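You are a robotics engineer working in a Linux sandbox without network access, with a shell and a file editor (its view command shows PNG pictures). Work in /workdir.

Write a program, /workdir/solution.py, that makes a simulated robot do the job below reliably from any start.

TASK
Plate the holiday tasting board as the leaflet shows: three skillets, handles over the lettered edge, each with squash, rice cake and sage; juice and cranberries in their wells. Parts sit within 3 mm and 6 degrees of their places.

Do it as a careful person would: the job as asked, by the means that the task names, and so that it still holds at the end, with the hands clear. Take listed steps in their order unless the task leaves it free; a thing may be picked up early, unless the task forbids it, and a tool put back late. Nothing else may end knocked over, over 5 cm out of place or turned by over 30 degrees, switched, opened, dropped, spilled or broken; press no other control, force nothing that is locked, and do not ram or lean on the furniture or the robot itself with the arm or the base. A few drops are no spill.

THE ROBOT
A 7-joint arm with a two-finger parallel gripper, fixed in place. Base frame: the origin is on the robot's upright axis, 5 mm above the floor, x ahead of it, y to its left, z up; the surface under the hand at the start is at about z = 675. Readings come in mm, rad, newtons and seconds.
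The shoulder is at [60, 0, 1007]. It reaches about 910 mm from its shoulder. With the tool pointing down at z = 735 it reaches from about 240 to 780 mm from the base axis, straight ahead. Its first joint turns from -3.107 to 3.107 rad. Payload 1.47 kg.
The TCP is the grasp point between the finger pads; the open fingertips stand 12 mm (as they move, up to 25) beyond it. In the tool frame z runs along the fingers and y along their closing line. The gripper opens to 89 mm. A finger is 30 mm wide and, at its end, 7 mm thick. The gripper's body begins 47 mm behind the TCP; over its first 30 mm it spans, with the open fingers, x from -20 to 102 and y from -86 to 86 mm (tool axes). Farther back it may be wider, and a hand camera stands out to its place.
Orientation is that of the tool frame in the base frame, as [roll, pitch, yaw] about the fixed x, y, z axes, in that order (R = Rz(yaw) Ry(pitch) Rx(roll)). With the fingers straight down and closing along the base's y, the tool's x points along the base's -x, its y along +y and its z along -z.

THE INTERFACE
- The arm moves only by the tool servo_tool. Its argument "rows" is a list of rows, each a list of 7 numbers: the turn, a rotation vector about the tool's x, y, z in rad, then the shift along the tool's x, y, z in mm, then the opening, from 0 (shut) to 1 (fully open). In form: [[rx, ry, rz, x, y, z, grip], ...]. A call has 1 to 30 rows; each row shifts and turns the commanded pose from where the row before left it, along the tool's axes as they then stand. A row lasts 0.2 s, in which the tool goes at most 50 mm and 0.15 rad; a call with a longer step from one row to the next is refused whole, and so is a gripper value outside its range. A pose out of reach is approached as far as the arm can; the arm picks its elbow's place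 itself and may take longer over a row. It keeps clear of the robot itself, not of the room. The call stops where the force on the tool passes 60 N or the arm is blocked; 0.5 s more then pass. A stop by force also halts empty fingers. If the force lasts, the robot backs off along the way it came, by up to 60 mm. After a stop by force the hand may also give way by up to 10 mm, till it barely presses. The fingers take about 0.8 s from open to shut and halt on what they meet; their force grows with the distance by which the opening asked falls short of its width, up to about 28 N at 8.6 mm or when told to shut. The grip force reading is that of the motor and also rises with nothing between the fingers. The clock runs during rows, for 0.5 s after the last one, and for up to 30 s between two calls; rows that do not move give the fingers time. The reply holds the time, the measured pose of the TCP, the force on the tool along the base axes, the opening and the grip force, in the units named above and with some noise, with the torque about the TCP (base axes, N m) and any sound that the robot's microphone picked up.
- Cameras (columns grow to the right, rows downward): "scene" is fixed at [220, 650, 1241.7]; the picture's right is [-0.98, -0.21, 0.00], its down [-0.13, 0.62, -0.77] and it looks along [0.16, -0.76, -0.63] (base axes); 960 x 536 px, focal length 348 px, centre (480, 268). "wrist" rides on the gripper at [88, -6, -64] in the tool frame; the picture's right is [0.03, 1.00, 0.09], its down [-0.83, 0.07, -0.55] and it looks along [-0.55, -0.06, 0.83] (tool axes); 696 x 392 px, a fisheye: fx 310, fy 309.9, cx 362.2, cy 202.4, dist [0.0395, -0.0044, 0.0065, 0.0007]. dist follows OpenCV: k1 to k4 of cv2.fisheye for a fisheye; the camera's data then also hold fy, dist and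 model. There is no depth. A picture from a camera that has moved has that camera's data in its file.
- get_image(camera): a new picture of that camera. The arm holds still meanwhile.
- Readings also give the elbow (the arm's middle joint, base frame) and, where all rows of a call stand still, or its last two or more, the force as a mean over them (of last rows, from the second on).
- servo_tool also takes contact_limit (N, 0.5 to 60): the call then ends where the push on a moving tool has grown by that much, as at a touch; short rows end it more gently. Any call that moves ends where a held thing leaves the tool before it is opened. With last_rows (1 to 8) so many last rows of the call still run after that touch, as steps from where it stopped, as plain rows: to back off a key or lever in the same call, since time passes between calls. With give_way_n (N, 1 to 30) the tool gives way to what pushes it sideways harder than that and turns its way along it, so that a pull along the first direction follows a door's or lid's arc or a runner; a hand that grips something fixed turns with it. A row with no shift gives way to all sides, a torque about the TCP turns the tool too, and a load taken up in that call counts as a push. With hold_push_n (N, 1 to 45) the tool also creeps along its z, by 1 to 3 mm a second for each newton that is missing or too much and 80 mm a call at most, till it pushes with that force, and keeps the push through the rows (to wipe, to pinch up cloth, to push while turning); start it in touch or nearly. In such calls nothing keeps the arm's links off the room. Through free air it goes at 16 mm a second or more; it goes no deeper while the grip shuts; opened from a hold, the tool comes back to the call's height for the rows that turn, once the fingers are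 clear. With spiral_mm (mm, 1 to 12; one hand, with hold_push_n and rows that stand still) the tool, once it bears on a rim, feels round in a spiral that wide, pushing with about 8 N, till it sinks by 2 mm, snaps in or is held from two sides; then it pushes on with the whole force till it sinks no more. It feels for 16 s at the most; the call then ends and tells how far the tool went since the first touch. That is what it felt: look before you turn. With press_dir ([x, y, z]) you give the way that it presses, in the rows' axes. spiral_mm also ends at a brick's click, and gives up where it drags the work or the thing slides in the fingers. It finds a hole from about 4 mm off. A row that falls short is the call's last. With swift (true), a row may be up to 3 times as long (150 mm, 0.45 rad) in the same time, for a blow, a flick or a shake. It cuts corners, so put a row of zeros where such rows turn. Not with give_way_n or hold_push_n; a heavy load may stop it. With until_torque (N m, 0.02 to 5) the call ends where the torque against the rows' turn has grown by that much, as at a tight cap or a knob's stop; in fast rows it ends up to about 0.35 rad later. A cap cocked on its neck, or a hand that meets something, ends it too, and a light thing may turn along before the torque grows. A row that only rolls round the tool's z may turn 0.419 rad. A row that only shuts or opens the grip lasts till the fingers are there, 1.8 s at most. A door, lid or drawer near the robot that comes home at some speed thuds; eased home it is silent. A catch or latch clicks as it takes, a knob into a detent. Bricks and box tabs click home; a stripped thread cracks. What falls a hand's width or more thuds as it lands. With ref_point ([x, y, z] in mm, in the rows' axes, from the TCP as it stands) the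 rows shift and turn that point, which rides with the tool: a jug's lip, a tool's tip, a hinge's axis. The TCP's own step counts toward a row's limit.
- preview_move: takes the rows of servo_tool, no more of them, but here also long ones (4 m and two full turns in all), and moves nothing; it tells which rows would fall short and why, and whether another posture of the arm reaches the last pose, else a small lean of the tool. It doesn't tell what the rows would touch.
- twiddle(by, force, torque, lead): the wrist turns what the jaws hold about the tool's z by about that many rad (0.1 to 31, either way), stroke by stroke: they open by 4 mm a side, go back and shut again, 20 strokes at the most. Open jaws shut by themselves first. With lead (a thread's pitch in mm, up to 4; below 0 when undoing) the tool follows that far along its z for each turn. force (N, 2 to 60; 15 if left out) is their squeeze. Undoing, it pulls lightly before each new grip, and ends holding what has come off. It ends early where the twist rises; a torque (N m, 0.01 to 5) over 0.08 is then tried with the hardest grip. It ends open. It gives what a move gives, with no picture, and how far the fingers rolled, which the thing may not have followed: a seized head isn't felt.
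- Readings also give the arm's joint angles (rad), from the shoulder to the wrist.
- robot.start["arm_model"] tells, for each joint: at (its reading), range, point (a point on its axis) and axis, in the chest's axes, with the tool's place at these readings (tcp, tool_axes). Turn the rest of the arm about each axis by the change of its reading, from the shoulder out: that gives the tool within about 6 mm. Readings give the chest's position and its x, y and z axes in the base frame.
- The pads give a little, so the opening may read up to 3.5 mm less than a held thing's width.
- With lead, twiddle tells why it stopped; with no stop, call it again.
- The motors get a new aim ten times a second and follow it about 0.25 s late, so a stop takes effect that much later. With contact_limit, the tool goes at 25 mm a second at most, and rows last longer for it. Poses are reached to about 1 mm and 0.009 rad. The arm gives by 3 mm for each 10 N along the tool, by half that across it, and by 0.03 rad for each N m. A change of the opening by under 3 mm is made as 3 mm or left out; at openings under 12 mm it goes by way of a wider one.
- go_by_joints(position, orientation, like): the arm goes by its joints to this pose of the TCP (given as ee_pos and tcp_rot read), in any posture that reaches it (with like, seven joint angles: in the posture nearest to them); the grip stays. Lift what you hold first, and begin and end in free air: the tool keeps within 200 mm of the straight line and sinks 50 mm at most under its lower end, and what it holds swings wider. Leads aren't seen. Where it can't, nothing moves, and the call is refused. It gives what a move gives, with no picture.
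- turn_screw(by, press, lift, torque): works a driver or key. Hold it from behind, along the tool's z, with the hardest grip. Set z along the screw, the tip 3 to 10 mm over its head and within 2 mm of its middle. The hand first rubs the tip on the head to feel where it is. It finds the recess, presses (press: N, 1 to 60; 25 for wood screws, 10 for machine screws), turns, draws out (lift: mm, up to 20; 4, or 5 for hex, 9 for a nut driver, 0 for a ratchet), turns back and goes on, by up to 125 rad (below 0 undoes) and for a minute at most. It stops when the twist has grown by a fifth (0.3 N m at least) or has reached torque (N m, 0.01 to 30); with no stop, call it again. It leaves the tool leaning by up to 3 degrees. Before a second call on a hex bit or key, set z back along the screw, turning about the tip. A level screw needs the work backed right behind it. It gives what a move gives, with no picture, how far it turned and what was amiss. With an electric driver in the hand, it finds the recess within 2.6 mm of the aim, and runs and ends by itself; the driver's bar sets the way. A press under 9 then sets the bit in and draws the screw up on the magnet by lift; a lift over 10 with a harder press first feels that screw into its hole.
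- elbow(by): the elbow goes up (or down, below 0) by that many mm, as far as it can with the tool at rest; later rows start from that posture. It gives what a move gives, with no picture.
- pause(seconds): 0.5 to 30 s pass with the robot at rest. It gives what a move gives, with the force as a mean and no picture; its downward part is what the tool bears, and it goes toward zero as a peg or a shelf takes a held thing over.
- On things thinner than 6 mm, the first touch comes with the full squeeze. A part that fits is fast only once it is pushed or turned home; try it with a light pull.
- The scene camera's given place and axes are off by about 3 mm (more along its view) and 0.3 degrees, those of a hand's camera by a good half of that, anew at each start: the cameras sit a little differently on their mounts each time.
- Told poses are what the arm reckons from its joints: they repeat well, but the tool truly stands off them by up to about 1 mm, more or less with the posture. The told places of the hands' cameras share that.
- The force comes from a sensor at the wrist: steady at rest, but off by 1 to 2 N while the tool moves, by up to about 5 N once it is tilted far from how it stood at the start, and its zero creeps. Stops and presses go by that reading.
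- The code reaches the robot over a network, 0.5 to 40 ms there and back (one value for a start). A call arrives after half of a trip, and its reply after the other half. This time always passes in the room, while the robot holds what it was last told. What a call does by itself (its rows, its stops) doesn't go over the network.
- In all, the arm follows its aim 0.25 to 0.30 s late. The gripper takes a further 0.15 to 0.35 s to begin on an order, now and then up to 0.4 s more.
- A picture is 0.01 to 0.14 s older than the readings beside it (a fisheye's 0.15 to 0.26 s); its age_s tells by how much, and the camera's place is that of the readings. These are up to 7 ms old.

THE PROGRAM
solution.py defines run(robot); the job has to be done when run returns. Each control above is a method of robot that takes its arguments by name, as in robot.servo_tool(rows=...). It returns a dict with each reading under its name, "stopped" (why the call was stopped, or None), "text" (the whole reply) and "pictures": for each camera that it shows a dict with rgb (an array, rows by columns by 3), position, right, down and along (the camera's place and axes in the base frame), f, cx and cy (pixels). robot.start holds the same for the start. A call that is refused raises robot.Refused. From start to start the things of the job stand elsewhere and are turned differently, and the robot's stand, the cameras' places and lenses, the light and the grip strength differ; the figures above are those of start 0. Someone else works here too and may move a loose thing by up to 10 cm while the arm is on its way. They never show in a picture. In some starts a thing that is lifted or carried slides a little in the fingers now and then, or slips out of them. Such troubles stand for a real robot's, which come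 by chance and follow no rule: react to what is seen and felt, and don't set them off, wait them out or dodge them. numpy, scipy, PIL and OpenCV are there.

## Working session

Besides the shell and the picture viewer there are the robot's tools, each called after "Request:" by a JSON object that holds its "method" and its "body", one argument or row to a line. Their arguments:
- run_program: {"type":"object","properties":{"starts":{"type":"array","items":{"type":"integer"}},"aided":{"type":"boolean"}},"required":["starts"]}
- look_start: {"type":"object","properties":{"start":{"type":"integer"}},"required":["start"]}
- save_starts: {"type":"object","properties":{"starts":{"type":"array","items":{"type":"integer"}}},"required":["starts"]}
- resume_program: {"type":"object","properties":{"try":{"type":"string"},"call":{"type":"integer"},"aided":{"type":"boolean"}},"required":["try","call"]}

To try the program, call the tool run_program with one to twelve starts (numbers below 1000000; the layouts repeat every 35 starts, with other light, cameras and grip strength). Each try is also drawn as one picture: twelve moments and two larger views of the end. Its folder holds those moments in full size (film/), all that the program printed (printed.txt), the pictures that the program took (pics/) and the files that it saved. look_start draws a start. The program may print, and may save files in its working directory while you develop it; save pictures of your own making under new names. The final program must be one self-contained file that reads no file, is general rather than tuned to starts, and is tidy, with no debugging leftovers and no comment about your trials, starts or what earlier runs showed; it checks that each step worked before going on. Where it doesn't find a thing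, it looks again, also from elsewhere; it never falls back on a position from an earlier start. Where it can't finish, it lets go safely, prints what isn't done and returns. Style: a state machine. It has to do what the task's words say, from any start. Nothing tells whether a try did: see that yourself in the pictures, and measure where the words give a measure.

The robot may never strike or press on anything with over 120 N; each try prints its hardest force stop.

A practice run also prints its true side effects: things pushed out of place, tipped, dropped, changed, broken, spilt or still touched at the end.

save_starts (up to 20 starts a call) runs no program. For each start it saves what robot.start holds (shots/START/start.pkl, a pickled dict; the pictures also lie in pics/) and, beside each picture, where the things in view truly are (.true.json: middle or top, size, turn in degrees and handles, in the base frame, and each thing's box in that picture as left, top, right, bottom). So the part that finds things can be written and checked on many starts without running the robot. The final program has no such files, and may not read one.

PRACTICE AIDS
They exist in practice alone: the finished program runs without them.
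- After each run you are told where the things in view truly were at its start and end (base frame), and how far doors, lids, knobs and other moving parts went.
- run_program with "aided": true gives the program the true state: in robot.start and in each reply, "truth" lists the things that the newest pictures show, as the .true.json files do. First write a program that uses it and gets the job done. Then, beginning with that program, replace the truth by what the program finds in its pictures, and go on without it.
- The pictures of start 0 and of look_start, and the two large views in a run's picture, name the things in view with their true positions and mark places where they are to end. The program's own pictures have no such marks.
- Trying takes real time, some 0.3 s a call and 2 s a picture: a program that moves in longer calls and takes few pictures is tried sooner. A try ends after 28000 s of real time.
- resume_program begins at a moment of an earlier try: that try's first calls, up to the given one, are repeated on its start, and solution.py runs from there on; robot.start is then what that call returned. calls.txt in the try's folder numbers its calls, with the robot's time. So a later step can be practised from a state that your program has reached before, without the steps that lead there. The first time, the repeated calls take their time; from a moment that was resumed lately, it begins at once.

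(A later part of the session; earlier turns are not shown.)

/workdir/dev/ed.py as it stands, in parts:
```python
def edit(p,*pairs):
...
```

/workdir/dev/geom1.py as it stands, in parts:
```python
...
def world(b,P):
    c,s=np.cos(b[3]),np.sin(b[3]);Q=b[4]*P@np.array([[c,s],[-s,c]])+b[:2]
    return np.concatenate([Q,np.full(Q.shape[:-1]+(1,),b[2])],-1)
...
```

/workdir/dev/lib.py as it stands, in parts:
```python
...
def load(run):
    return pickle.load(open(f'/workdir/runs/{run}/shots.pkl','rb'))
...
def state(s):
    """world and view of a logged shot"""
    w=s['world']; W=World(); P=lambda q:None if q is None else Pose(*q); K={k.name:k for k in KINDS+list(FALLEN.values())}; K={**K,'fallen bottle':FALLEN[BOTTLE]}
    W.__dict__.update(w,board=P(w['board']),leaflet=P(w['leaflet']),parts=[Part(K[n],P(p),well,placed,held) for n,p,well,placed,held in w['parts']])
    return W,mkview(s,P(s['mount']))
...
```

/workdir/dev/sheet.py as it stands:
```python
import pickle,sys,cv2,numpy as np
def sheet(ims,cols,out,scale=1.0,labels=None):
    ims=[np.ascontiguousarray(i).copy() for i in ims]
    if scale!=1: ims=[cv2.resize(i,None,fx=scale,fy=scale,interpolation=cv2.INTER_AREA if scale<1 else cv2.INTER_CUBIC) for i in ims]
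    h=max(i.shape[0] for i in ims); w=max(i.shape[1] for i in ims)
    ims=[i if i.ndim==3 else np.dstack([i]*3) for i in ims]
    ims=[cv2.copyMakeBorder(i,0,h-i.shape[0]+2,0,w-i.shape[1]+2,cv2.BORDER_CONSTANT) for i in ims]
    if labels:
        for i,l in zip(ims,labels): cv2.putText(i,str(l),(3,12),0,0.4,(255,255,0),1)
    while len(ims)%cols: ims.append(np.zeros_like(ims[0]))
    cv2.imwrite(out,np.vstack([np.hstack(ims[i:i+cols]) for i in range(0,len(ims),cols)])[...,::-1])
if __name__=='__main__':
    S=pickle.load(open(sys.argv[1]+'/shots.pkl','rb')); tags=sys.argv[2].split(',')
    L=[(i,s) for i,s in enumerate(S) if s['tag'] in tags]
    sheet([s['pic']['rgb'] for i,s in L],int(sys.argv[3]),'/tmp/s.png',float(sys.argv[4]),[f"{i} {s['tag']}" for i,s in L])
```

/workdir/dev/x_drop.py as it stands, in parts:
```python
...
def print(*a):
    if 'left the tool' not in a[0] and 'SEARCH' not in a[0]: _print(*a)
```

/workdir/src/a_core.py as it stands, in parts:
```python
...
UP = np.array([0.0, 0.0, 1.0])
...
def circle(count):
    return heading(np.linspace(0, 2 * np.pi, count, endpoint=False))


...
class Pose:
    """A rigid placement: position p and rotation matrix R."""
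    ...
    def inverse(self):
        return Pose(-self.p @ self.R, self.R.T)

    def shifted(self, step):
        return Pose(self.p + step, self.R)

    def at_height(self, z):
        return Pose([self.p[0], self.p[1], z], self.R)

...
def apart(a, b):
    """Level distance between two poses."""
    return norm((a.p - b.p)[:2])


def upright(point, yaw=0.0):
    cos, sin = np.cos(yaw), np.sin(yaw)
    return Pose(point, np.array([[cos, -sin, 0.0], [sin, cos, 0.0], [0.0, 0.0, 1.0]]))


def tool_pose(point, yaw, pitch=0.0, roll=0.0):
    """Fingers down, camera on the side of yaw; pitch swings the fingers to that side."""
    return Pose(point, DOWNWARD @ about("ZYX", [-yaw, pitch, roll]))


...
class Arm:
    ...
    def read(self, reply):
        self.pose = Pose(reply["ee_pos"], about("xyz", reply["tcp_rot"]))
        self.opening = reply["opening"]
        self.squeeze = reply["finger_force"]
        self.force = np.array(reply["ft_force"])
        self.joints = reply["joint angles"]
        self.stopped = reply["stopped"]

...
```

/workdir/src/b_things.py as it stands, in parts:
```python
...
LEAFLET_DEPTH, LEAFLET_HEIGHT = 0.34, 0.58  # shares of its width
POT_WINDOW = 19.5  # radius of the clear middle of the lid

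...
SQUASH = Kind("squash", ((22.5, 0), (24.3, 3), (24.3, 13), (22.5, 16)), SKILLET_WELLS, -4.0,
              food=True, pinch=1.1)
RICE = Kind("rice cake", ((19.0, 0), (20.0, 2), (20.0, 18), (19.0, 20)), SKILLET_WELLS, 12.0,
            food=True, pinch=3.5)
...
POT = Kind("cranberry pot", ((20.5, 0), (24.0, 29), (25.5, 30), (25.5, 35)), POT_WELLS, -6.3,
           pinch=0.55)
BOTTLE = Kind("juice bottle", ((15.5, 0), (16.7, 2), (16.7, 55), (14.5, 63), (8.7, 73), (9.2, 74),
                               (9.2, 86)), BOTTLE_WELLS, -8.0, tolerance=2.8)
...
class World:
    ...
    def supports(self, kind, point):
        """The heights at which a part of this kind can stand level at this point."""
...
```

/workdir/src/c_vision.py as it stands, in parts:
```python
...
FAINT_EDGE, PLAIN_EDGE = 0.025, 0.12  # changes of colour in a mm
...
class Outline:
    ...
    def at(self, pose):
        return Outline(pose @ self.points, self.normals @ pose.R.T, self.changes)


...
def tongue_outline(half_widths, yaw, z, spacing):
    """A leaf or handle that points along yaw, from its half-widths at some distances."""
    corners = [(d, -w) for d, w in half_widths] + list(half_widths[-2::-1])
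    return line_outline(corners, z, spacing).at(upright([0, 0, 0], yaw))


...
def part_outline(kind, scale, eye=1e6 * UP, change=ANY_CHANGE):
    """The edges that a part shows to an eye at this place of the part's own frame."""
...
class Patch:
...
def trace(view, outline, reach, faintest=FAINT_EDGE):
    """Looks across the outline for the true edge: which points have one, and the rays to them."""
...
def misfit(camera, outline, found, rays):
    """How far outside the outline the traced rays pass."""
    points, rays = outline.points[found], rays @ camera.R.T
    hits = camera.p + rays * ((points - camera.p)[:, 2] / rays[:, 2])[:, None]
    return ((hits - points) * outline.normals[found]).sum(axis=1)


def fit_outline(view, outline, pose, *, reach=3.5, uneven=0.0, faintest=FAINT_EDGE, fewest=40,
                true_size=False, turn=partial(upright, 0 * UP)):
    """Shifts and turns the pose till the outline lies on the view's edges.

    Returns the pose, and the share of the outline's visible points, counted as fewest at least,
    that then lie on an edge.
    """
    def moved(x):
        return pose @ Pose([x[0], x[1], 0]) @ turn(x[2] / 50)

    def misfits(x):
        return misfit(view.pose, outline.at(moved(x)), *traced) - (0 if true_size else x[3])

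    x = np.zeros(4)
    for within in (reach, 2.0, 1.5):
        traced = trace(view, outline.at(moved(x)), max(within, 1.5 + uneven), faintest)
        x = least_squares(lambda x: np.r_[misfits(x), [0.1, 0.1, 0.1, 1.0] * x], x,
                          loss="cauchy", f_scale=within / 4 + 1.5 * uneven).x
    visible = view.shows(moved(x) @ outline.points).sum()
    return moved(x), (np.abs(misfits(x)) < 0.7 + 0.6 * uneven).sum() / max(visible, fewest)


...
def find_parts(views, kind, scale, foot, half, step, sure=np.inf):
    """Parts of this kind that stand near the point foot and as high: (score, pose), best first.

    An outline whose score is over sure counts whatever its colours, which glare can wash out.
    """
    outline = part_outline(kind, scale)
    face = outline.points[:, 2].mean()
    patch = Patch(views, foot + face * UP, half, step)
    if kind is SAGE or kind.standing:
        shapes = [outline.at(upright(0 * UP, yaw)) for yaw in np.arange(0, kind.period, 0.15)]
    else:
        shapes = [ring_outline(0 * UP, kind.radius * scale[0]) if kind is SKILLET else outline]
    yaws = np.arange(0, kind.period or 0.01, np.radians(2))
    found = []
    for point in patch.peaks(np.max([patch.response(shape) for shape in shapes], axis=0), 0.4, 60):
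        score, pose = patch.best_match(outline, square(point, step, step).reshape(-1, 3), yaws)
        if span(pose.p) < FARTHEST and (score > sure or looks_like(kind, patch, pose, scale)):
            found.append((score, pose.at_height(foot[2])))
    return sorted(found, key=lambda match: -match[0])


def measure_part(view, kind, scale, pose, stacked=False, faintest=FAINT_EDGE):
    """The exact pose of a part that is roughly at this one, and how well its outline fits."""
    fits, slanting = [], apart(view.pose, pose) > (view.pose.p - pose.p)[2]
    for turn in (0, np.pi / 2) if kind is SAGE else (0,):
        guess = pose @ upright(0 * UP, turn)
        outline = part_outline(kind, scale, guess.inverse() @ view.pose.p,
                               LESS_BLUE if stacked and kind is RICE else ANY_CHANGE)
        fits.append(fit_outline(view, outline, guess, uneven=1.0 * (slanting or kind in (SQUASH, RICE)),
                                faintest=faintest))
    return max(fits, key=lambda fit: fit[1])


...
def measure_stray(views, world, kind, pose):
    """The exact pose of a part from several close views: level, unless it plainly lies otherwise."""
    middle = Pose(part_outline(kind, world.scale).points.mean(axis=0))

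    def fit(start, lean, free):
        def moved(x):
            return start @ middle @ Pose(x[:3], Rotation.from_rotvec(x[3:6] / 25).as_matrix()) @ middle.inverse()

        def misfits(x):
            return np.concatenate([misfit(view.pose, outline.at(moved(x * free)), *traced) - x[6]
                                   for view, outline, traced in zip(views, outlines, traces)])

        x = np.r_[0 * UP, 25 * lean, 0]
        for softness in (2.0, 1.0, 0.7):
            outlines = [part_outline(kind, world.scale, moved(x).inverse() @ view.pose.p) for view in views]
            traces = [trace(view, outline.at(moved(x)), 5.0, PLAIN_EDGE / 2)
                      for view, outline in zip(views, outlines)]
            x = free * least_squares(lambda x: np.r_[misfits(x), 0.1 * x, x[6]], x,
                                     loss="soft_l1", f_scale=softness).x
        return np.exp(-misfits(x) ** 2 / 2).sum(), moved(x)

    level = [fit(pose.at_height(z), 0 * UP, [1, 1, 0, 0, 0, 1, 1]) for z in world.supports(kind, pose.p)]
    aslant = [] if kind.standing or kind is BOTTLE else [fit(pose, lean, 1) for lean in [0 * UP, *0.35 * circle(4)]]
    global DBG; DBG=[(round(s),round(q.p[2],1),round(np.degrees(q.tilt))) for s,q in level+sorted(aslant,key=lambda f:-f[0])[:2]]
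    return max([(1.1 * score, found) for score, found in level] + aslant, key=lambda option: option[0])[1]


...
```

```bash
cd /workdir/dev && cat lib.py && cat x_drop.py && cat logwrap.py && time python t30.py 029 2>&1 | tail -40
```

```text
import pickle,sys,time,glob
sys.path.insert(0,'/workdir/dev')
from sheet import sheet
for f in sorted(glob.glob('/workdir/src/*.py')): exec(compile(open(f).read(),f,'exec'))
np.set_printoptions(precision=2,suppress=True,linewidth=200)
NAMES={SKILLET:'skillet',SQUASH:'squash',RICE:'rice',SAGE:'sage',BOTTLE:'bottle',POT:'pot',FALLEN[BOTTLE]:'bottle',FALLEN[RICE]:'rice'}
def load(run):
    return pickle.load(open(f'/workdir/runs/{run}/shots.pkl','rb'))
def mkview(s,mount=Pose()):
    T=Pose(s['p'],s['R']); return View(s['pic'],mount,[T@h for h in hand_shapes(s['opening'])])
def truepose(k,t,wide):
    P=upright([*t['centre'][:2],t['foot_top_z'][0]+(0.8 if k is SAGE else 0)],np.radians(t['yaw']))
    return P@Pose([0,21.8*wide,0]) if k is SKILLET else P
def torgb(c):
    l,r,y=np.moveaxis(c,-1,0); g=l-(r-y)/3
    return np.clip(np.exp(np.stack([g+r,g,g-y],-1))-8,0,255).astype(np.uint8)
def state(s):
    """world and view of a logged shot"""
    w=s['world']; W=World(); P=lambda q:None if q is None else Pose(*q); K={k.name:k for k in KINDS+list(FALLEN.values())}; K={**K,'fallen bottle':FALLEN[BOTTLE]}
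    W.__dict__.update(w,board=P(w['board']),leaflet=P(w['leaflet']),parts=[Part(K[n],P(p),well,placed,held) for n,p,well,placed,held in w['parts']])
    return W,mkview(s,P(s['mount']))
def sweeps(sel=slice(None)):
    import os
    for f in sorted(glob.glob('/tmp/sw/*.pkl'))[sel]:
        sw,first=pickle.load(open(f,'rb')); W,_=state(first)
        yield os.path.basename(f)[:-4],W,[mkview(s,Pose(*first['mount'])) for s in sw],max((s['truth'] or [] for s in sw),key=len)

# ---- practice experiment: let things fall at a random point of the carry
import random
_mv=Arm.move; CUR={}
def _carry(s):
    p=s.part; CUR['drop']=None
    if 'rng' not in CUR: CUR['rng']=random.Random(int(s.world.board.p[0]*1000)); CUR['done']=set()
    if p not in CUR['done'] and CUR['rng'].random()<DROP_RATE.get(p.kind.name,0.3): CUR['drop']=CUR['rng'].random()
    CUR['done'].add(p)
    return _carry0(s)
_carry0=DevJob.carry; DevJob.carry=_carry
def _move(s,way,step=48.0,settle=0,touch=None):
    if CUR.get('drop') is None: return _mv(s,way,step,settle,touch)
    poses=s.divide(way,step)[:29]; k=int(CUR['drop']*min(len(poses),14)); CUR['drop']=None
    poses=(poses+poses[-1:]*3)[:k+3][:30]; rows=s.rows(poses)
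    for r in rows[k:]: r[6]=min(1.0,(s.opening+10)/89)
    s.read(s.robot.servo_tool(rows=rows)); s.aim=poses[-1]; s.read(s.robot.pause(seconds=0.5)); s.set_opening(s.asked_opening); s.read(s.robot.pause(seconds=0.5))
    s.stopped='the held thing left the tool'; log('    DROP at',k,'of',len(way),s.pose.p); return False
Arm.move=_move
DROP_RATE={'squash':.45,'rice cake':.35,'sage':.35,'juice bottle':.45}
_print=print
def print(*a):
    if 'left the tool' not in a[0] and 'SEARCH' not in a[0]: _print(*a)


# ---- dev logging
import pickle, traceback, time
np.set_printoptions(precision=1,suppress=True,linewidth=200)
NAMES={SKILLET:'skillet',SQUASH:'squash',RICE:'rice',SAGE:'sage',BOTTLE:'bottle',POT:'pot',FALLEN[BOTTLE]:'bottle',FALLEN[RICE]:'rice'}
SHOTS=[]; LOG=[]
def log(*a): LOG.append(' '.join(('%.2f'%x if isinstance(x,(float,np.floating)) else str(x)) for x in a))
def spy(name,show):
    f=globals()[name]
    def g(*a,**k):
        r=f(*a,**k); log('   ',name,*show(r,*a)); return r
    globals()[name]=g
spy('find_table',lambda r,*a:[r]); spy('find_board',lambda r,*a:[r[0],r[1].p,np.degrees(r[1].yaw),r[2]*320])
spy('calibrate',lambda r,*a:[len(a[0]),r[0].p,np.degrees(r[0].yaw),r[1]*320,r[2].p,Rotation.from_matrix(r[2].R).as_rotvec()*1e3,r[3]])
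spy('measure_tall',lambda r,*a:[r and r*86]); spy('find_leaflet',lambda r,*a:[r[0].p,np.degrees(r[0].yaw),r[1]])
spy('find_stray',lambda r,*a:[r and (r[0].name,r[1].p,round(np.degrees(r[1].yaw)))]); spy('measure_held_skillet',lambda r,*a:[r and np.degrees((a[3]@r.inverse()).tilt),r and (a[3]@r.inverse()).p]); spy('find_moved_board',lambda r,*a:[r and r.p,r and np.degrees(r.yaw)])
_fo=fit_outline
def fit_outline(*a,**k):
    global LASTFIT; LASTFIT=_fo(*a,**k); return LASTFIT
spy('measure_board',lambda r,*a:[r and r@a[1].board.inverse()@a[2]-a[2],LASTFIT[1]])
_mp=measure_part
def measure_part(v,k,s,p,*a,**kw):
    r=_mp(v,k,s,p,*a,**kw)
    if SHOTS and SHOTS[-1]['tag']=='grasp': log('    there',r[1],r[0].p-p.p)
    return r
class Counted:
    def __init__(s,robot): s.r=robot; s.n=0; s.start=robot.start; s.Refused=robot.Refused; s.truth=robot.start.get('truth'); s.last=None
    def __getattr__(s,name):
        f=getattr(s.r,name)
        def g(**k):
            s.n+=1; o=f(**k); s.last=o
            if o.get('truth'): s.truth=o['truth']
            if name=='go_by_joints': log('    go_by_joints',np.array(o['joint angles']))
            if name=='preview_move' and 'row' in str(o.get('would fall short','')): log('    preview',o['text'][:200].replace('\n',' '))
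            if o.get('stopped'): log('    stop',s.n,o['stopped'][:70],np.array(o['ee_pos']),np.array(o['ft_force']))
            return o
        return g
class DevJob(Job):
    def true(s,kind,pose):
        L=[t for t in s.robot.truth or [] if NAMES[kind] in t['name']]
        if not L: return ['-']
        def tp(t):
            P=upright([*t['centre'][:2],t['foot_top_z'][0]+(0.8 if kind is SAGE else 0)],np.radians(t['yaw']))
            return P@Pose([0,21.8*s.world.wide,0]) if kind is SKILLET else P
        t=min(L,key=lambda t:norm(tp(t).p-pose.p)); q=tp(t)
        return [q.p-pose.p,round(np.degrees(wrap(q.yaw-pose.yaw,kind.period))) if kind.period else '','tilt',t['tilt']]
    def picture(s,**k):
        v=Job.picture(s,**k); w=s.world; P=lambda q:None if q is None else (q.p,q.R)
        SHOTS.append(dict(tag=s.tag,call=s.robot.n,pic=s.robot.last['pictures']['wrist'],truth=s.robot.truth,p=s.arm.pose.p,R=s.arm.pose.R,opening=s.arm.opening,kind=s.part and s.part.kind.name,
            part=s.part and w.parts.index(s.part),mount=P(s.mount),hold=s.holding and P(s.plan.hold.tool),
            world=dict(table=w.table,board=P(w.board),leaflet=P(w.leaflet),leaflet_width=w.leaflet_width,wide=w.wide,tall=w.tall,parts=[(q.kind.name,P(q.pose),q.well,q.placed,q.held) for q in w.parts])))
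        return v
def wrap_state(name):
    def g(s):
        s.tag=name; log(name.upper(),'call',s.robot.n,'shot',len(SHOTS),s.part.kind.name if s.part and name!='choose' else '')
        try: r=getattr(Job,name)(s)
        except Exception as e: log('  !!',repr(e)[:200]); raise
        p=s.part; a=s.arm
        if name=='take_stock':
            for q in s.world.parts: log('   ',q.kind.name,q.pose.p,*s.true(q.kind,q.pose))
        if name=='look' and r is State.GRASP: log('    seen',p.pose.p,'true',*s.true(p.kind,p.pose),'r',round(span(s.plan.pick.p)),'cost',s.plan.cost,tool_angles(s.plan.pick),tool_angles(s.plan.put),s.plan.well)
        if name=='locate':
            L=[t for t in s.robot.truth or [] if NAMES[p.kind] in t['name']]
            if L:
                m=p.pose@(s.world.scale*[0,-21.8 if p.kind is SKILLET else 0,p.kind.height/2]); t=min(L,key=lambda t:norm(t['centre']-m)); log('    LOCATED',p.kind.name,p.pose.p,'tilt',round(np.degrees(p.pose.tilt)),'true',t['centre']-m,t['tilt'],'board',s.world.over_board(p.pose.p))
        if name=='grasp': log('    width',s.plan.hold.width,a.opening,'ask',a.asked_opening,'N',a.squeeze)
        if name=='carry': log('    inhand',*s.true(p.kind,a.pose@s.plan.hold.tool.inverse()),a.opening,a.squeeze)
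        if name=='check' and p.well is not None: e=s.world.error(p); log('    RESULT',p.kind.name,p.placed,e[0],np.degrees(e[1]),p.pose.p-s.world.place(p.kind,p.well).p,'true',*s.true(p.kind,s.world.place(p.kind,p.well)))
        if name=='inspect':
            for q in s.world.parts:
                if q.well is not None: e=s.world.error(q); log('    FINAL',q.kind.name,q.placed,e[0],np.degrees(e[1]),'true',*s.true(q.kind,s.world.place(q.kind,q.well)))
        return r
    setattr(DevJob,name,g)
for st in State:
    if st is not State.DONE: wrap_state(st.name.lower())
def _fh(s,spot,m):
    h=Job.feel_height(s,spot,m); log('    felt',h and h-spot[2]); return h
DevJob.feel_height=_fh
def _lower(s,put):
    h=Job.lower(s,put); log('    lower',s.arm.pose.p-put.p,s.arm.squeeze); return h
DevJob.lower=_lower
_so=Arm.set_opening
def _so2(s,o):
    _so(s,o)
    if s.squeeze>0.3: log('    grip',o,s.opening,s.squeeze)
Arm.set_opening=_so2
def run(robot):
    t=time.process_time(); job=DevJob(Counted(robot))
    try: job.run()
    except Exception: print(traceback.format_exc()[-900:])
    finally:
        log('cpu',time.process_time()-t); open('log.txt','w').write('\n'.join(LOG)+'\n'); pickle.dump(SHOTS,open('shots.pkl','wb'))
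029_start55 23 locate skillet [-0.63 -0.12  1.28] 23 24  [(122, np.float64(693.4), 0), (266, np.float64(704.3), 24), (257, np.float64(703.0), 23)] 0.7s
029_start55 60 locate squash [ 2.44 -0.68  9.23] 23 0 BAD [(180, np.float64(696.8), 0), (178, np.float64(693.4), 0), (156, np.float64(706.8), 21), (154, np.float64(706.7), 20)] 0.6s
029_start55 93 locate rice cake [ 0.83 -0.1   0.49] 14 16  [(123, np.float64(696.8), 0), (118, np.float64(693.4), 0), (137, np.float64(701.9), 16), (122, np.float64(695.0), 1)] 0.8s
029_start55 106 locate rice cake NONE [  36.93 -143.23   16.53] 90
029_start70 106 locate squash [ 2.41 -0.44  3.58] 0 0 BAD [(179, np.float64(674.3), 0), (177, np.float64(677.6), 0), (165, np.float64(679.4), 5), (164, np.float64(679.6), 8)] 0.6s
029_start70 117 search squash NONE [ 459.    153.   -332.16] 0
029_start70 139 locate squash [ 2.21 -1.02 -2.79] 0 0 BAD [(178, np.float64(674.3), 0), (179, np.float64(677.6), 0), (177, np.float64(675.5), 1), (153, np.float64(675.9), 11)] 0.8s
029_start70 146 locate squash [196.37  13.64 -16.1 ] 0 0 BAD [(178, np.float64(708.9), 0), (153, np.float64(723.4), 5), (149, np.float64(721.7), 6)] 0.6s
029_start70 187 locate juice bottle NONE [ 39.57 156.15 -50.12] 91
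029_start70 227 locate juice bottle NONE [  95.07 -227.89  -57.12] 91
029_start72 62 locate squash [1.34 1.97 9.3 ] 10 0 BAD [(180, np.float64(704.2), 0), (180, np.float64(701.0), 0), (166, np.float64(710.6), 7), (165, np.float64(710.8), 12)] 0.5s
029_start72 73 locate rice cake [0.9  1.27 4.37] 0 0 BAD [(178, np.float64(704.2), 0), (179, np.float64(701.0), 0), (169, np.float64(705.1), 4), (160, np.float64(705.6), 14)] 0.8s
029_start72 96 locate rice cake [1.28 0.66 4.37] 0 0 BAD [(177, np.float64(704.2), 0), (179, np.float64(701.0), 0), (175, np.float64(703.9), 1), (160, np.float64(704.8), 15)] 0.8s
029_start74 51 locate squash [ -34.31 -255.7    28.24] 4 10 BAD [(99, np.float64(736.7), 0), (96, np.float64(733.4), 0), (118, np.float64(739.1), 10), (87, np.float64(748.7), 8)] 0.7s
029_start74 64 search squash [ -24.67 -315.05    5.79] 18 0 BAD  0.3s
029_start74 66 locate squash [1.7  0.95 6.43] 18 0 BAD [(160, np.float64(754.8), 0), (153, np.float64(762.8), 18), (153, np.float64(762.5), 17)] 0.5s
029_start74 73 search squash [ -3.65  18.92 -22.21] 0 0 BAD  0.3s
029_start74 75 locate squash [-13.68  96.88 -33.21] 0 0 BAD [(180, np.float64(766.4), 0), (180, np.float64(773.4), 0), (149, np.float64(773.6), 7)] 0.7s
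029_start74 136 locate juice bottle NONE [ 94.26 -95.71 -55.18] 91
029_start75 69 locate squash [ 1.37 -0.7   3.95] 0 0 BAD [(178, np.float64(801.9), 0), (180, np.float64(798.2), 0), (163, np.float64(805.2), 6), (160, np.float64(805.1), 7)] 0.7s
029_start75 80 locate rice cake [ 13.6  217.38 -30.78] 18 0 BAD [(158, np.float64(835.7), 0), (161, np.float64(850.2), 1), (130, np.float64(850.4), 10)] 0.8s
029_start75 100 locate fallen rice cake [-0.5  -6.22  0.71] 90 0 BAD [(42, np.float64(801.9), 0), (46, np.float64(798.2), 0)] 0.5s
real	1m43.501s
user	1m42.537s
sys	0m1.052s
```

```bash
cd /workdir/dev && cat ed.py && python - <<'E'
import sys; sys.path.insert(0,'.')
from ed import edit
import os; os.chdir('/workdir')
edit('src/c_vision.py',
("""    level = [fit(pose.at_height(z), 0 * UP, [1, 1, 0, 0, 0, 1, 1]) for z in world.supports(kind, pose.p)]
    aslant = [] if kind.standing or kind is BOTTLE else [fit(pose, lean, 1) for lean in [0 * UP, *0.35 * circle(4)]]
""","""    level = [fit(pose.at_height(z), 0 * UP, False) for z in world.supports(kind, pose.p)]
    leans = [] if kind.standing or kind is BOTTLE else [0 * UP, *0.35 * circle(4)]
    aslant = [fit(pose, lean, True) for lean in leans]
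"""),
("""    def fit(start, lean, free):
        def moved""","""    def fit(start, lean, may_lean):
        def moved"""),
("""        x = np.r_[0 * UP, 25 * lean, 0]
        for softness""","""        free = np.array([1, 1, may_lean, may_lean, may_lean, kind.period > 0, 1])
        x = np.r_[0 * UP, 25 * lean, 0]
        for softness"""),
("round(q.p[2],1)","round(float(q.p[2]),1)"))
E
(python t30.py 029 > /tmp/a.txt 2>&1 &  python t30.py 026 > /tmp/b.txt 2>&1; wait); cat /tmp/a.txt /tmp/b.txt
```

```text
def edit(p,*pairs):
    p='/workdir/'+p; s=open(p).read()
    for a,b in pairs:
        if isinstance(a,tuple):
            i=s.index(a[0]); j=len(s) if a[1] is None else s.index(a[1],i); s=s[:i]+b+s[j:]
        else:
            assert s.count(a)==1,(p,a,s.count(a)); s=s.replace(a,b)
    open(p,'w').write(s)
029_start54 64 locate squash [-0.26  0.14 -3.71] 0 4 BAD [(129, 743.9, 0), (155, 747.6, 4), (152, 747.7, 7)] 0.4s
029_start55 23 locate skillet [-0.63 -0.12  1.28] 23 24  [(122, 693.4, 0), (266, 704.3, 24), (257, 703.0, 23)] 0.7s
029_start55 60 locate squash [ 0.7  -0.34 -0.32] 23 21  [(81, 696.8, 0), (69, 693.4, 0), (157, 706.8, 21), (156, 706.8, 21)] 0.5s
029_start55 93 locate rice cake [ 0.87 -0.15  0.63] 14 16  [(71, 696.8, 0), (53, 693.4, 0), (135, 701.7, 16), (127, 702.2, 11)] 0.7s
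029_start55 106 locate rice cake NONE [  36.93 -143.23   16.53] 90
029_start70 117 search squash NONE [ 459.    153.   -332.16] 0
029_start70 146 locate squash [202.09  11.56 -21.84] 0 78 BAD [(76, 708.9, 0), (88, 721.1, 78), (78, 715.0, 61)] 0.6s
029_start70 187 locate juice bottle NONE [ 39.57 156.15 -50.12] 91
029_start70 227 locate juice bottle NONE [  95.07 -227.89  -57.12] 91
029_start72 62 locate squash [ 1.13  1.4  -0.29] 10 12  [(91, 704.2, 0), (63, 701.0, 0), (165, 710.8, 12), (165, 710.8, 13)] 0.5s
029_start74 51 locate squash [ -33.55 -255.06   27.16] 4 8 BAD [(111, 736.7, 0), (74, 733.4, 0), (128, 740.2, 8), (115, 742.3, 32)] 0.6s
029_start74 64 search squash [ -24.67 -315.05    5.79] 18 0 BAD  0.4s
029_start74 66 locate squash [-0.26  0.45 -1.4 ] 18 17  [(87, 754.8, 0), (148, 763.0, 17), (148, 763.0, 17)] 0.5s
029_start74 73 search squash [ -3.65  18.92 -22.21] 0 0 BAD  0.4s
029_start74 75 locate squash [-10.17  95.33 -20.7 ] 0 4 BAD [(47, 766.4, 0), (148, 754.0, 4), (145, 755.6, 21)] 0.6s
029_start74 136 locate juice bottle NONE [ 94.26 -95.71 -55.18] 91
029_start75 80 locate rice cake [ 15.34 216.49 -44.45] 18 12 BAD [(70, 835.7, 0), (101, 849.6, 12), (99, 853.4, 37)] 0.7s
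029_start75 100 locate fallen rice cake [-0.5  -6.22  0.71] 90 0 BAD [(42, 801.9, 0), (46, 798.2, 0)] 0.5s
026_start50 89 search sage NONE [11.04 14.34 19.11] 71
026_start51 38 search skillet [ 33.76 -25.03  -1.1 ] 0 0 BAD  0.5s
026_start55 50 search squash [ 0.52 -1.31 13.35] 17 0 BAD  0.3s
```

```bash
cd /workdir/dev && cat > t34.py <<'E'
from lib import *
import lib
fo=lib.fit_outline
rows=[]
for d in sorted(glob.glob('/workdir/runs/025*'))[int(sys.argv[1])::2]:
    run=os.path.basename(d) if 'os' in globals() else d.split('/')[-1]; S=load(run)
    for i,s in enumerate(S):
        if s['tag'] in('grasp','check','look') and s['part'] is not None:
            W,v=state(s); p=W.parts[s['part']]
            if p.kind.period or p.held: continue
            kw=dict(faintest=PLAIN_EDGE) if s['tag']=='grasp' else dict(stacked=p.well is not None)
            out=[]
            for off in (0,25):
              q=p.pose.shifted([off,off,0])
              lib.fit_outline=fo; a=measure_part(v,p.kind,W.scale,q,**kw)
              lib.fit_outline=lambda *a,**k: fo(*a,**k,turn=lambda x:Pose()); b=measure_part(v,p.kind,W.scale,q,**kw)
              out+=[a[1],b[1],apart(a[0],b[0])]
            rows.append(out)
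            if abs(out[0]-out[1])>.05 or out[2]>.2 or abs(out[3]-out[4])>.2: print(run,i,s['tag'],p.kind.name,np.round(out,2))
rows=np.array(rows); print(len(rows),np.percentile(rows,[0,5,50,95,100],axis=0))
E
(python t34.py 0 > /tmp/a.txt 2>&1 &  python t34.py 1 > /tmp/b.txt 2>&1; wait); tail -30 /tmp/a.txt; tail -30 /tmp/b.txt
```

```text
025_start35 35 check squash [0.97 0.97 0.   0.93 0.63 1.36]
025_start35 40 look squash [1.   1.   0.   0.97 0.62 2.12]
025_start35 72 look cranberry pot [0.92 0.69 0.24 0.28 0.29 0.03]
025_start35 75 check cranberry pot [0.95 0.59 0.51 0.44 0.42 1.93]
025_start40 72 look cranberry pot [0.92 0.82 0.06 0.18 0.19 0.07]
025_start40 75 look cranberry pot [0.92 0.79 0.04 0.28 0.28 0.02]
025_start42 79 check cranberry pot [0.93 0.8  0.14 0.44 0.42 0.02]
025_start44 48 check squash [1.   1.   0.   0.43 0.65 1.66]
025_start44 77 look cranberry pot [0.94 0.82 0.25 0.18 0.18 0.02]
025_start44 80 check cranberry pot [0.98 0.76 0.33 0.22 0.21 0.71]
025_start46 77 look cranberry pot [0.98 0.89 0.08 0.2  0.19 0.  ]
025_start46 80 check cranberry pot [0.99 0.88 0.15 0.26 0.21 0.13]
193 [[0.07 0.07 0.   0.   0.   0.  ]
 [0.85 0.78 0.   0.   0.   0.  ]
 [1.   1.   0.   0.3  0.28 0.02]
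 [1.   1.   0.05 0.62 0.62 1.43]
 [1.   1.   0.51 0.97 0.78 3.16]]
025_start36 68 look cranberry pot [0.94 0.75 0.06 0.23 0.22 0.14]
025_start36 71 check cranberry pot [0.93 0.62 0.23 0.28 0.28 0.39]
025_start38 45 check squash [1.   1.   0.01 0.23 0.58 4.42]
025_start38 70 look cranberry pot [1.   0.91 0.05 0.15 0.15 0.04]
025_start38 73 check cranberry pot [0.99 0.87 0.11 0.27 0.28 0.14]
025_start43 31 check squash [1.   1.   0.   0.87 0.67 0.79]
025_start43 64 look cranberry pot [0.92 0.85 0.13 0.34 0.34 0.14]
025_start45 71 check cranberry pot [0.92 0.86 0.04 0.37 0.36 0.04]
025_start47 30 check squash [1.   1.   0.   0.9  0.55 1.96]
192 [[0.37 0.37 0.   0.   0.   0.  ]
 [0.88 0.85 0.   0.   0.   0.  ]
 [1.   1.   0.   0.28 0.29 0.04]
 [1.   1.   0.03 0.57 0.58 2.03]
 [1.   1.   0.23 0.9  0.67 8.12]]
```

```bash
cd /workdir/dev && cat > t35.py <<'E'
from lib import *
for d in sorted(glob.glob('/workdir/runs/025*'))[int(sys.argv[1])::2]:
    run=d.split('/')[-1]; S=load(run)
    for i,s in enumerate(S):
        if s['tag'] in('grasp','check','look') and s['kind']=='cranberry pot':
            W,v=state(s); p=W.parts[s['part']]
            q,sh=measure_part(v,p.kind,W.scale,p.pose)
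            o=part_outline(POT,W.scale,q.inverse()@v.pose.p).at(q)
            f,r=trace(v,o,2.0); m=misfit(v.pose,o,f,r); idx=np.flatnonzero(f)
            print(run,i,s['tag'],round(sh,2),round(W.wide,3),'outer',np.percentile(m[idx<60],[10,50,90]),'inner',np.percentile(m[idx>=60],[10,50,90]))
E
(python t35.py 0 > /tmp/a.txt 2>&1 &  python t35.py 1 > /tmp/b.txt 2>&1; wait); cat /tmp/a.txt /tmp/b.txt
```

```text
025_start35 72 look 0.92 0.992 outer [-0.13  0.13  0.25] inner [-1.38 -0.88 -0.56]
025_start35 73 grasp 0.83 0.992 outer [-0.25 -0.    1.16] inner [-0.13  0.25  0.5 ]
025_start35 75 check 0.95 0.992 outer [0.   0.13 0.25] inner [-1.37 -1.   -0.75]
025_start37 64 look 0.84 1.082 outer [-0.13  0.    0.  ] inner [-1.21 -0.37  0.09]
025_start37 65 grasp 0.92 1.082 outer [-0.25 -0.25 -0.12] inner [-1.39  0.13  0.38]
025_start37 67 check 0.92 1.082 outer [-0.13  0.    0.13] inner [-0.95 -0.5  -0.25]
025_start40 72 look 0.92 1.128 outer [-0.13  0.    0.13] inner [-1.37 -0.5   0.  ]
025_start40 73 grasp 0.16 1.128 outer [-0.64  0.56  1.09] inner [-0.63 -0.25  1.  ]
025_start40 74 look 0.09 1.128 outer [-0.37 -0.25 -0.18] inner [-0.61 -0.25  0.5 ]
025_start40 75 look 0.92 1.128 outer [-0.12  0.    0.13] inner [-1.41 -0.63  0.  ]
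025_start40 76 grasp 0.71 1.128 outer [-0.38 -0.25  1.88] inner [0.25 0.62 0.75]
025_start40 78 check 0.92 1.128 outer [-0.25 -0.13  0.  ] inner [-1.13 -0.5  -0.22]
025_start42 76 look 0.98 1.096 outer [-0.25 -0.12  0.01] inner [-0.63 -0.37 -0.12]
025_start42 77 grasp 0.8 1.096 outer [-0.38 -0.37 -0.25] inner [-1.69 -0.44  0.13]
025_start42 79 check 0.93 1.096 outer [-0.13 -0.12  0.14] inner [-1.2  -0.75 -0.5 ]
025_start44 77 look 0.94 0.978 outer [-0.13  0.25  0.25] inner [-1.26 -0.5  -0.25]
025_start44 78 grasp 0.77 0.978 outer [-0.62 -0.12  1.75] inner [-0.    0.5   0.75]
025_start44 80 check 0.98 0.978 outer [-0.    0.12  0.38] inner [-1.   -0.75 -0.5 ]
025_start46 77 look 0.98 0.991 outer [-0.    0.12  0.13] inner [-1.   -0.62 -0.25]
025_start46 78 grasp 0.77 0.991 outer [-0.14  0.13  1.51] inner [-0.5   0.5   0.75]
025_start46 80 check 0.99 0.991 outer [-0.12 -0.    0.12] inner [-1.14 -0.75 -0.62]
025_start36 68 look 0.94 1.071 outer [-0.12  0.12  0.13] inner [-1.4  -0.87 -0.5 ]
025_start36 69 grasp 0.87 1.071 outer [-0.38 -0.25  1.25] inner [-0.87  0.31  0.5 ]
025_start36 71 check 0.93 1.071 outer [-0.12  0.06  0.26] inner [-1.25 -1.   -0.75]
025_start38 70 look 1.0 1.03 outer [-0.13  0.    0.12] inner [-0.9  -0.62 -0.36]
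025_start38 71 grasp 0.81 1.03 outer [-0.63 -0.25  1.26] inner [-0.13  0.13  0.38]
025_start38 73 check 0.99 1.03 outer [-0.25 -0.12  0.14] inner [-1.25 -0.75 -0.5 ]
025_start41 105 look 0.92 1.14 outer [-0.13 -0.    0.12] inner [-1.38 -0.5  -0.11]
025_start41 106 grasp 0.71 1.14 outer [-0.51  0.    1.39] inner [-0.25  0.13  1.25]
025_start41 108 check 0.93 1.14 outer [-0.37 -0.25 -0.12] inner [-1.25 -0.63 -0.25]
025_start43 64 look 0.92 1.125 outer [-0.25 -0.    0.  ] inner [-1.4  -0.5  -0.12]
025_start43 65 grasp 0.78 1.125 outer [-0.5  -0.13  0.87] inner [0.11 0.44 0.88]
025_start43 67 check 0.98 1.125 outer [-0.25 -0.13 -0.  ] inner [-0.89 -0.5  -0.13]
025_start45 68 look 0.92 1.034 outer [-0.25 -0.12  0.  ] inner [-1.37 -0.5  -0.12]
025_start45 69 grasp 0.76 1.034 outer [-0.5   0.    1.25] inner [0.  0.5 1. ]
025_start45 71 check 0.92 1.034 outer [-0.25 -0.12  0.12] inner [-1.18 -0.62 -0.25]
025_start47 63 look 0.95 1.078 outer [-0.13 -0.12  0.  ] inner [-0.76 -0.25  0.  ]
025_start47 64 grasp 0.67 1.078 outer [-0.4   0.    1.62] inner [0.12 0.62 1.  ]
025_start47 66 check 0.88 1.078 outer [-0.25 -0.25  0.  ] inner [-1.37 -0.38 -0.12]
```

```bash
cd /workdir/dev && python - <<'E'
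from ed import edit
edit('src/c_vision.py',
("""        fits.append(fit_outline(view, outline, guess, uneven=1.0 * (slanting or kind in (SQUASH, RICE)),
                                faintest=faintest))
""","""        fits.append(fit_outline(view, outline, guess, uneven=1.0 * (slanting or kind in (SQUASH, RICE)),
                                faintest=faintest, turn=spin if kind.period else lambda _: Pose()))
"""),
("true_size=False, turn=partial(upright, 0 * UP)):","true_size=False, turn=spin):"))
edit('src/a_core.py',("""def tool_pose(point""","""def spin(yaw):
    return upright(0 * UP, yaw)


def tool_pose(point"""))
edit('src/b_things.py',("POT_WINDOW = 19.5","POT_WINDOW = 19.1"))
import re,glob
for f in glob.glob('/workdir/src/*.py'):
    s=open(f).read(); s2=s.replace('upright([0, 0, 0], ','spin(').replace('upright(0 * UP, ','spin(').replace('    return spin(yaw)\n','    return upright(0 * UP, yaw)\n')
    open(f,'w').write(s2)
E
grep -n "spin(" ../src/*.py; python t35.py 0 | cut -c1-40 | column -c 200; cat t16.py; cat plantest.py
```

```text
../src/a_core.py:103:def spin(yaw):
../src/b_things.py:200:                    add(part.pose @ spin(turn), 40.3, 0, 0, 7, 1.7, 22)
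../src/c_vision.py:91:    return line_outline(corners, z, spacing).at(spin(yaw))
../src/c_vision.py:187:            turned = outline.at(spin(yaw))
../src/c_vision.py:421:        shapes = [outline.at(spin(yaw)) for yaw in np.arange(0, kind.period, 0.15)]
../src/c_vision.py:437:        guess = pose @ spin(turn)
../src/d_plan.py:147:    return [pose @ spin(turn) for turn in turns]
../src/e_job.py:495:        pattern = [*2.2 * circle(4), *spin(np.pi / 4) @ (3.5 * circle(4)), *5.5 * circle(8)]
from lib import *
import os
for run,W,V,T in sweeps(slice(int(sys.argv[1]),None,2)):
    t0=time.time(); W.leaflet,W.leaflet_width=find_leaflet(V,W); t1=time.time()
    J=Job.__new__(Job); J.world=W; J.list_parts(V)
    bad=[(p.kind.name,p.pose.p) for p in W.parts if p.kind is not POT and min(apart(p.pose,truepose(p.kind,t,W.wide)) for t in T if NAMES[p.kind] in t['name'])>7]
    print(run[9:],'%d %d %d° %d'%(*W.leaflet.p[:2],np.degrees(W.leaflet.yaw),W.leaflet_width),'%.1fs'%(t1-t0),len(W.parts),bad,end='; ',flush=True)
    P=lambda q:(q.p,q.R); os.makedirs('/tmp/worlds',exist_ok=True)
    pickle.dump(dict(table=W.table,board=P(W.board),leaflet=P(W.leaflet),leaflet_width=W.leaflet_width,wide=W.wide,tall=W.tall,parts=[(q.kind.name,P(q.pose)) for q in W.parts]),open(f'/tmp/worlds/{run[9:]}.pkl','wb'))
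from lib import *
slip=int(sys.argv[1]); K={k.name:k for k in KINDS}
for s in (map(int,sys.argv[2:]) if sys.argv[2:] else range(25)):
    w=pickle.load(open(f'/tmp/worlds/{s}.pkl','rb')); W=World()
    W.__dict__.update(w,board=Pose(*w['board']),leaflet=Pose(*w['leaflet']),parts=[Part(K[n],Pose(*p)) for n,p in w['parts']]); W.handles_slip=bool(slip)
    W.tray_spots=[p.pose.p for p in W.parts if p.kind.food]; W.table_spots=[p.pose.p for p in W.parts if not p.kind.food]
    J=Job.__new__(Job); J.world=W; J.board_in_doubt=False
    out=[];t0=time.time()
    while J.choose() is State.LOOK:
        part=J.part; k=part.kind; part.tries+=1
        if slip and k is not SKILLET: break
        P=J.make_plan()
        if P is None: out.append(f'NONE {k.name} r{span(part.pose.p):.0f};'); part.tries=99; continue
        a=tool_angles(P.pick); c=tool_angles(P.put)
        if slip or P.cost>7 or P.well is None or max(abs(a[0]),abs(c[0]))>2.95: out.append(f'{k.name[:4]}{"*" if P.well is None else ""} r{span(part.pose.p):.0f} c{P.cost:.0f} t{a[0]:.1f}/{c[0]:.1f} p{a[1]:.1f} ro{a[2]:.1f}'+(f' a{np.degrees(np.arctan2(P.hold.tool.p[1],P.hold.tool.p[0])):.0f}' if slip else '')+';')
        q=P.put@P.hold.tool.inverse()
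        if P.well is None: part.pose=upright(q.p-P.hold.drop*UP,q.yaw)
        else: part.pose=W.place(k,P.well); part.placed=True; part.well=P.well
    print(s,round(time.time()-t0),'drop %.1f/%.1f'%(rim_hold(W,1,0.).drop,8*W.tall) if slip else '',*out,flush=True)bash: column: command not found
```

```bash
cd /workdir/dev && time (python t16.py 0 > /tmp/a.txt 2>&1 &  python t16.py 1 > /tmp/b.txt 2>&1; wait); cat /tmp/a.txt /tmp/b.txt | cut -c1-150
```

```text
14 705 84 6° 404 2.0s 16 []; 22 685 -40 -5° 428 2.0s 16 []; 5 669 -128 -14° 476 1.9s 16 []; 0 746 150 6° 416 1.9s 16 []; 10 669 -165 -7° 416 1.9s 16 [
real	1m16.973s
user	2m23.278s
sys	0m2.174s
```

```bash
cd /workdir/dev && sed -n 98,106p ../src/a_core.py; cat /tmp/a.txt /tmp/b.txt; echo; python t35.py 0 | awk '{printf "%s:%s ", $3,$4}'
```

```text
def upright(point, yaw=0.0):
    cos, sin = np.cos(yaw), np.sin(yaw)
    return Pose(point, np.array([[cos, -sin, 0.0], [sin, cos, 0.0], [0.0, 0.0, 1.0]]))


def spin(yaw):
    return upright(0 * UP, yaw)


14 705 84 6° 404 2.0s 16 []; 22 685 -40 -5° 428 2.0s 16 []; 5 669 -128 -14° 476 1.9s 16 []; 0 746 150 6° 416 1.9s 16 []; 10 669 -165 -7° 416 1.9s 16 []; 19 612 73 -2° 464 1.8s 16 []; 6 416 548 44° 440 1.8s 16 []; 12 692 116 0° 392 1.8s 16 []; 15 782 158 20° 428 1.8s 16 []; 18 781 124 -6° 428 1.9s 16 []; 20 676 -100 -7° 380 1.8s 16 []; 24 697 -8 0° 440 1.9s 16 []; 9 713 181 -1° 368 1.8s 16 []; 16 731 194 6° 476 2.0s 16 []; 3 728 -44 -12° 440 2.0s 16 []; 7 775 -107 -1° 392 1.9s 16 []; 1 654 -60 -5° 392 1.9s 16 []; 11 681 -45 -12° 404 1.9s 16 []; 21 694 -176 -10° 380 1.8s 16 []; 8 760 129 19° 464 1.8s 16 []; 13 701 -254 -8° 464 1.9s 16 []; 17 679 197 12° 392 1.9s 16 []; 2 769 -215 -13° 404 1.9s 16 []; 23 783 -13 1° 380 1.8s 16 []; 4 726 114 12° 392 2.0s 16 []; 
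look:0.88 grasp:0.78 check:0.89 look:0.83 grasp:0.72 check:0.92 look:0.92 grasp:0.14 look:0.09 look:0.89 grasp:0.52 check:0.92 look:0.98 grasp:0.82 check:0.92 look:0.91 grasp:0.5 check:0.94 look:0.98 grasp:0.7 check:0.94 
```

```bash
cd /workdir/dev && time (python plantest.py 0 > /tmp/a.txt 2>&1 &  python plantest.py 1 > /tmp/b.txt 2>&1; wait); cat /tmp/a.txt | cut -c1-200; grep -E "NONE|\*|Error" /tmp/b.txt | cut -c1-200
```

```text
0 1 
1 1 
2 1 
3 1  skil r441 c4 t3.0/2.0 p0.1 ro0.0;
4 1 
5 1  skil r326 c4 t2.4/-3.0 p0.1 ro0.0; skil r542 c5 t2.1/3.1 p0.1 ro0.0;
6 1 
7 1  skil* r723 c12 t-0.4/-0.4 p-0.0 ro0.8; cran r850 c9 t-0.1/-1.4 p0.8 ro0.0;
8 1 
9 1 
10 1  skil r759 c11 t-1.7/1.0 p0.0 ro0.7;
11 1  skil r667 c15 t-0.8/2.6 p0.0 ro0.7;
12 1 
13 1  cran r849 c8 t0.0/-1.6 p0.8 ro0.0;
14 1  skil r839 c10 t0.8/0.5 p0.7 ro0.0;
15 1  skil r437 c6 t1.5/-3.1 p0.1 ro-0.0; skil r635 c4 t2.2/3.0 p0.1 ro0.0;
16 1  skil r800 c11 t0.6/-2.4 p0.0 ro-0.7;
17 1 
18 1 
19 1  skil r747 c11 t0.8/-2.1 p0.0 ro-0.7;
20 1 
21 1  skil r642 c7 t-3.1/0.1 p0.0 ro0.0;
22 2  skil r391 c6 t-2.4/-3.1 p0.1 ro0.0; skil r543 c13 t3.0/2.9 p0.0 ro0.0; skil r716 c13 t-1.7/-2.4 p0.0 ro0.8;
23 1 
24 1  skil r804 c11 t-1.2/0.1 p0.0 ro0.7;
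7 0 drop 5.9/7.0 skil r387 c2 t-0.4/-2.4 p0.0 ro0.8 a-135; skil r628 c5 t2.8/2.7 p0.0 ro-0.8 a-45; skil* r723 c3 t-0.4/-2.7 p-0.0 ro0.8 a-165; skil r489 c2 t-0.2/0.0 p0.0 ro0.8 a-30;
real	0m25.716s
user	0m33.584s
sys	0m0.092s
```

```bash
cd /workdir && sed -i 's/POT_WINDOW = 19.1/POT_WINDOW = 19.3/' src/b_things.py && (cd dev; python t35.py 0 | awk '{printf "%s:%s ", $3,$4}') && ./build.sh dev dev/x_drop.py && rm -rf /tmp/src_030 && cp -r src /tmp/src_030 && df -h /workdir /tmp | tail -2
```

```text
look:0.83 grasp:0.88 check:0.71 look:0.85 grasp:0.82 check:0.91 look:0.88 grasp:0.19 look:0.09 look:0.81 grasp:0.55 check:0.91 look:0.98 grasp:0.82 check:0.86 look:0.88 grasp:0.57 check:0.91 look:0.92 grasp:0.82 check:0.92 2053 solution.py
/dev/vda        252G   14G   69G  17% /
/dev/vda        252G   14G   69G  17% /
```

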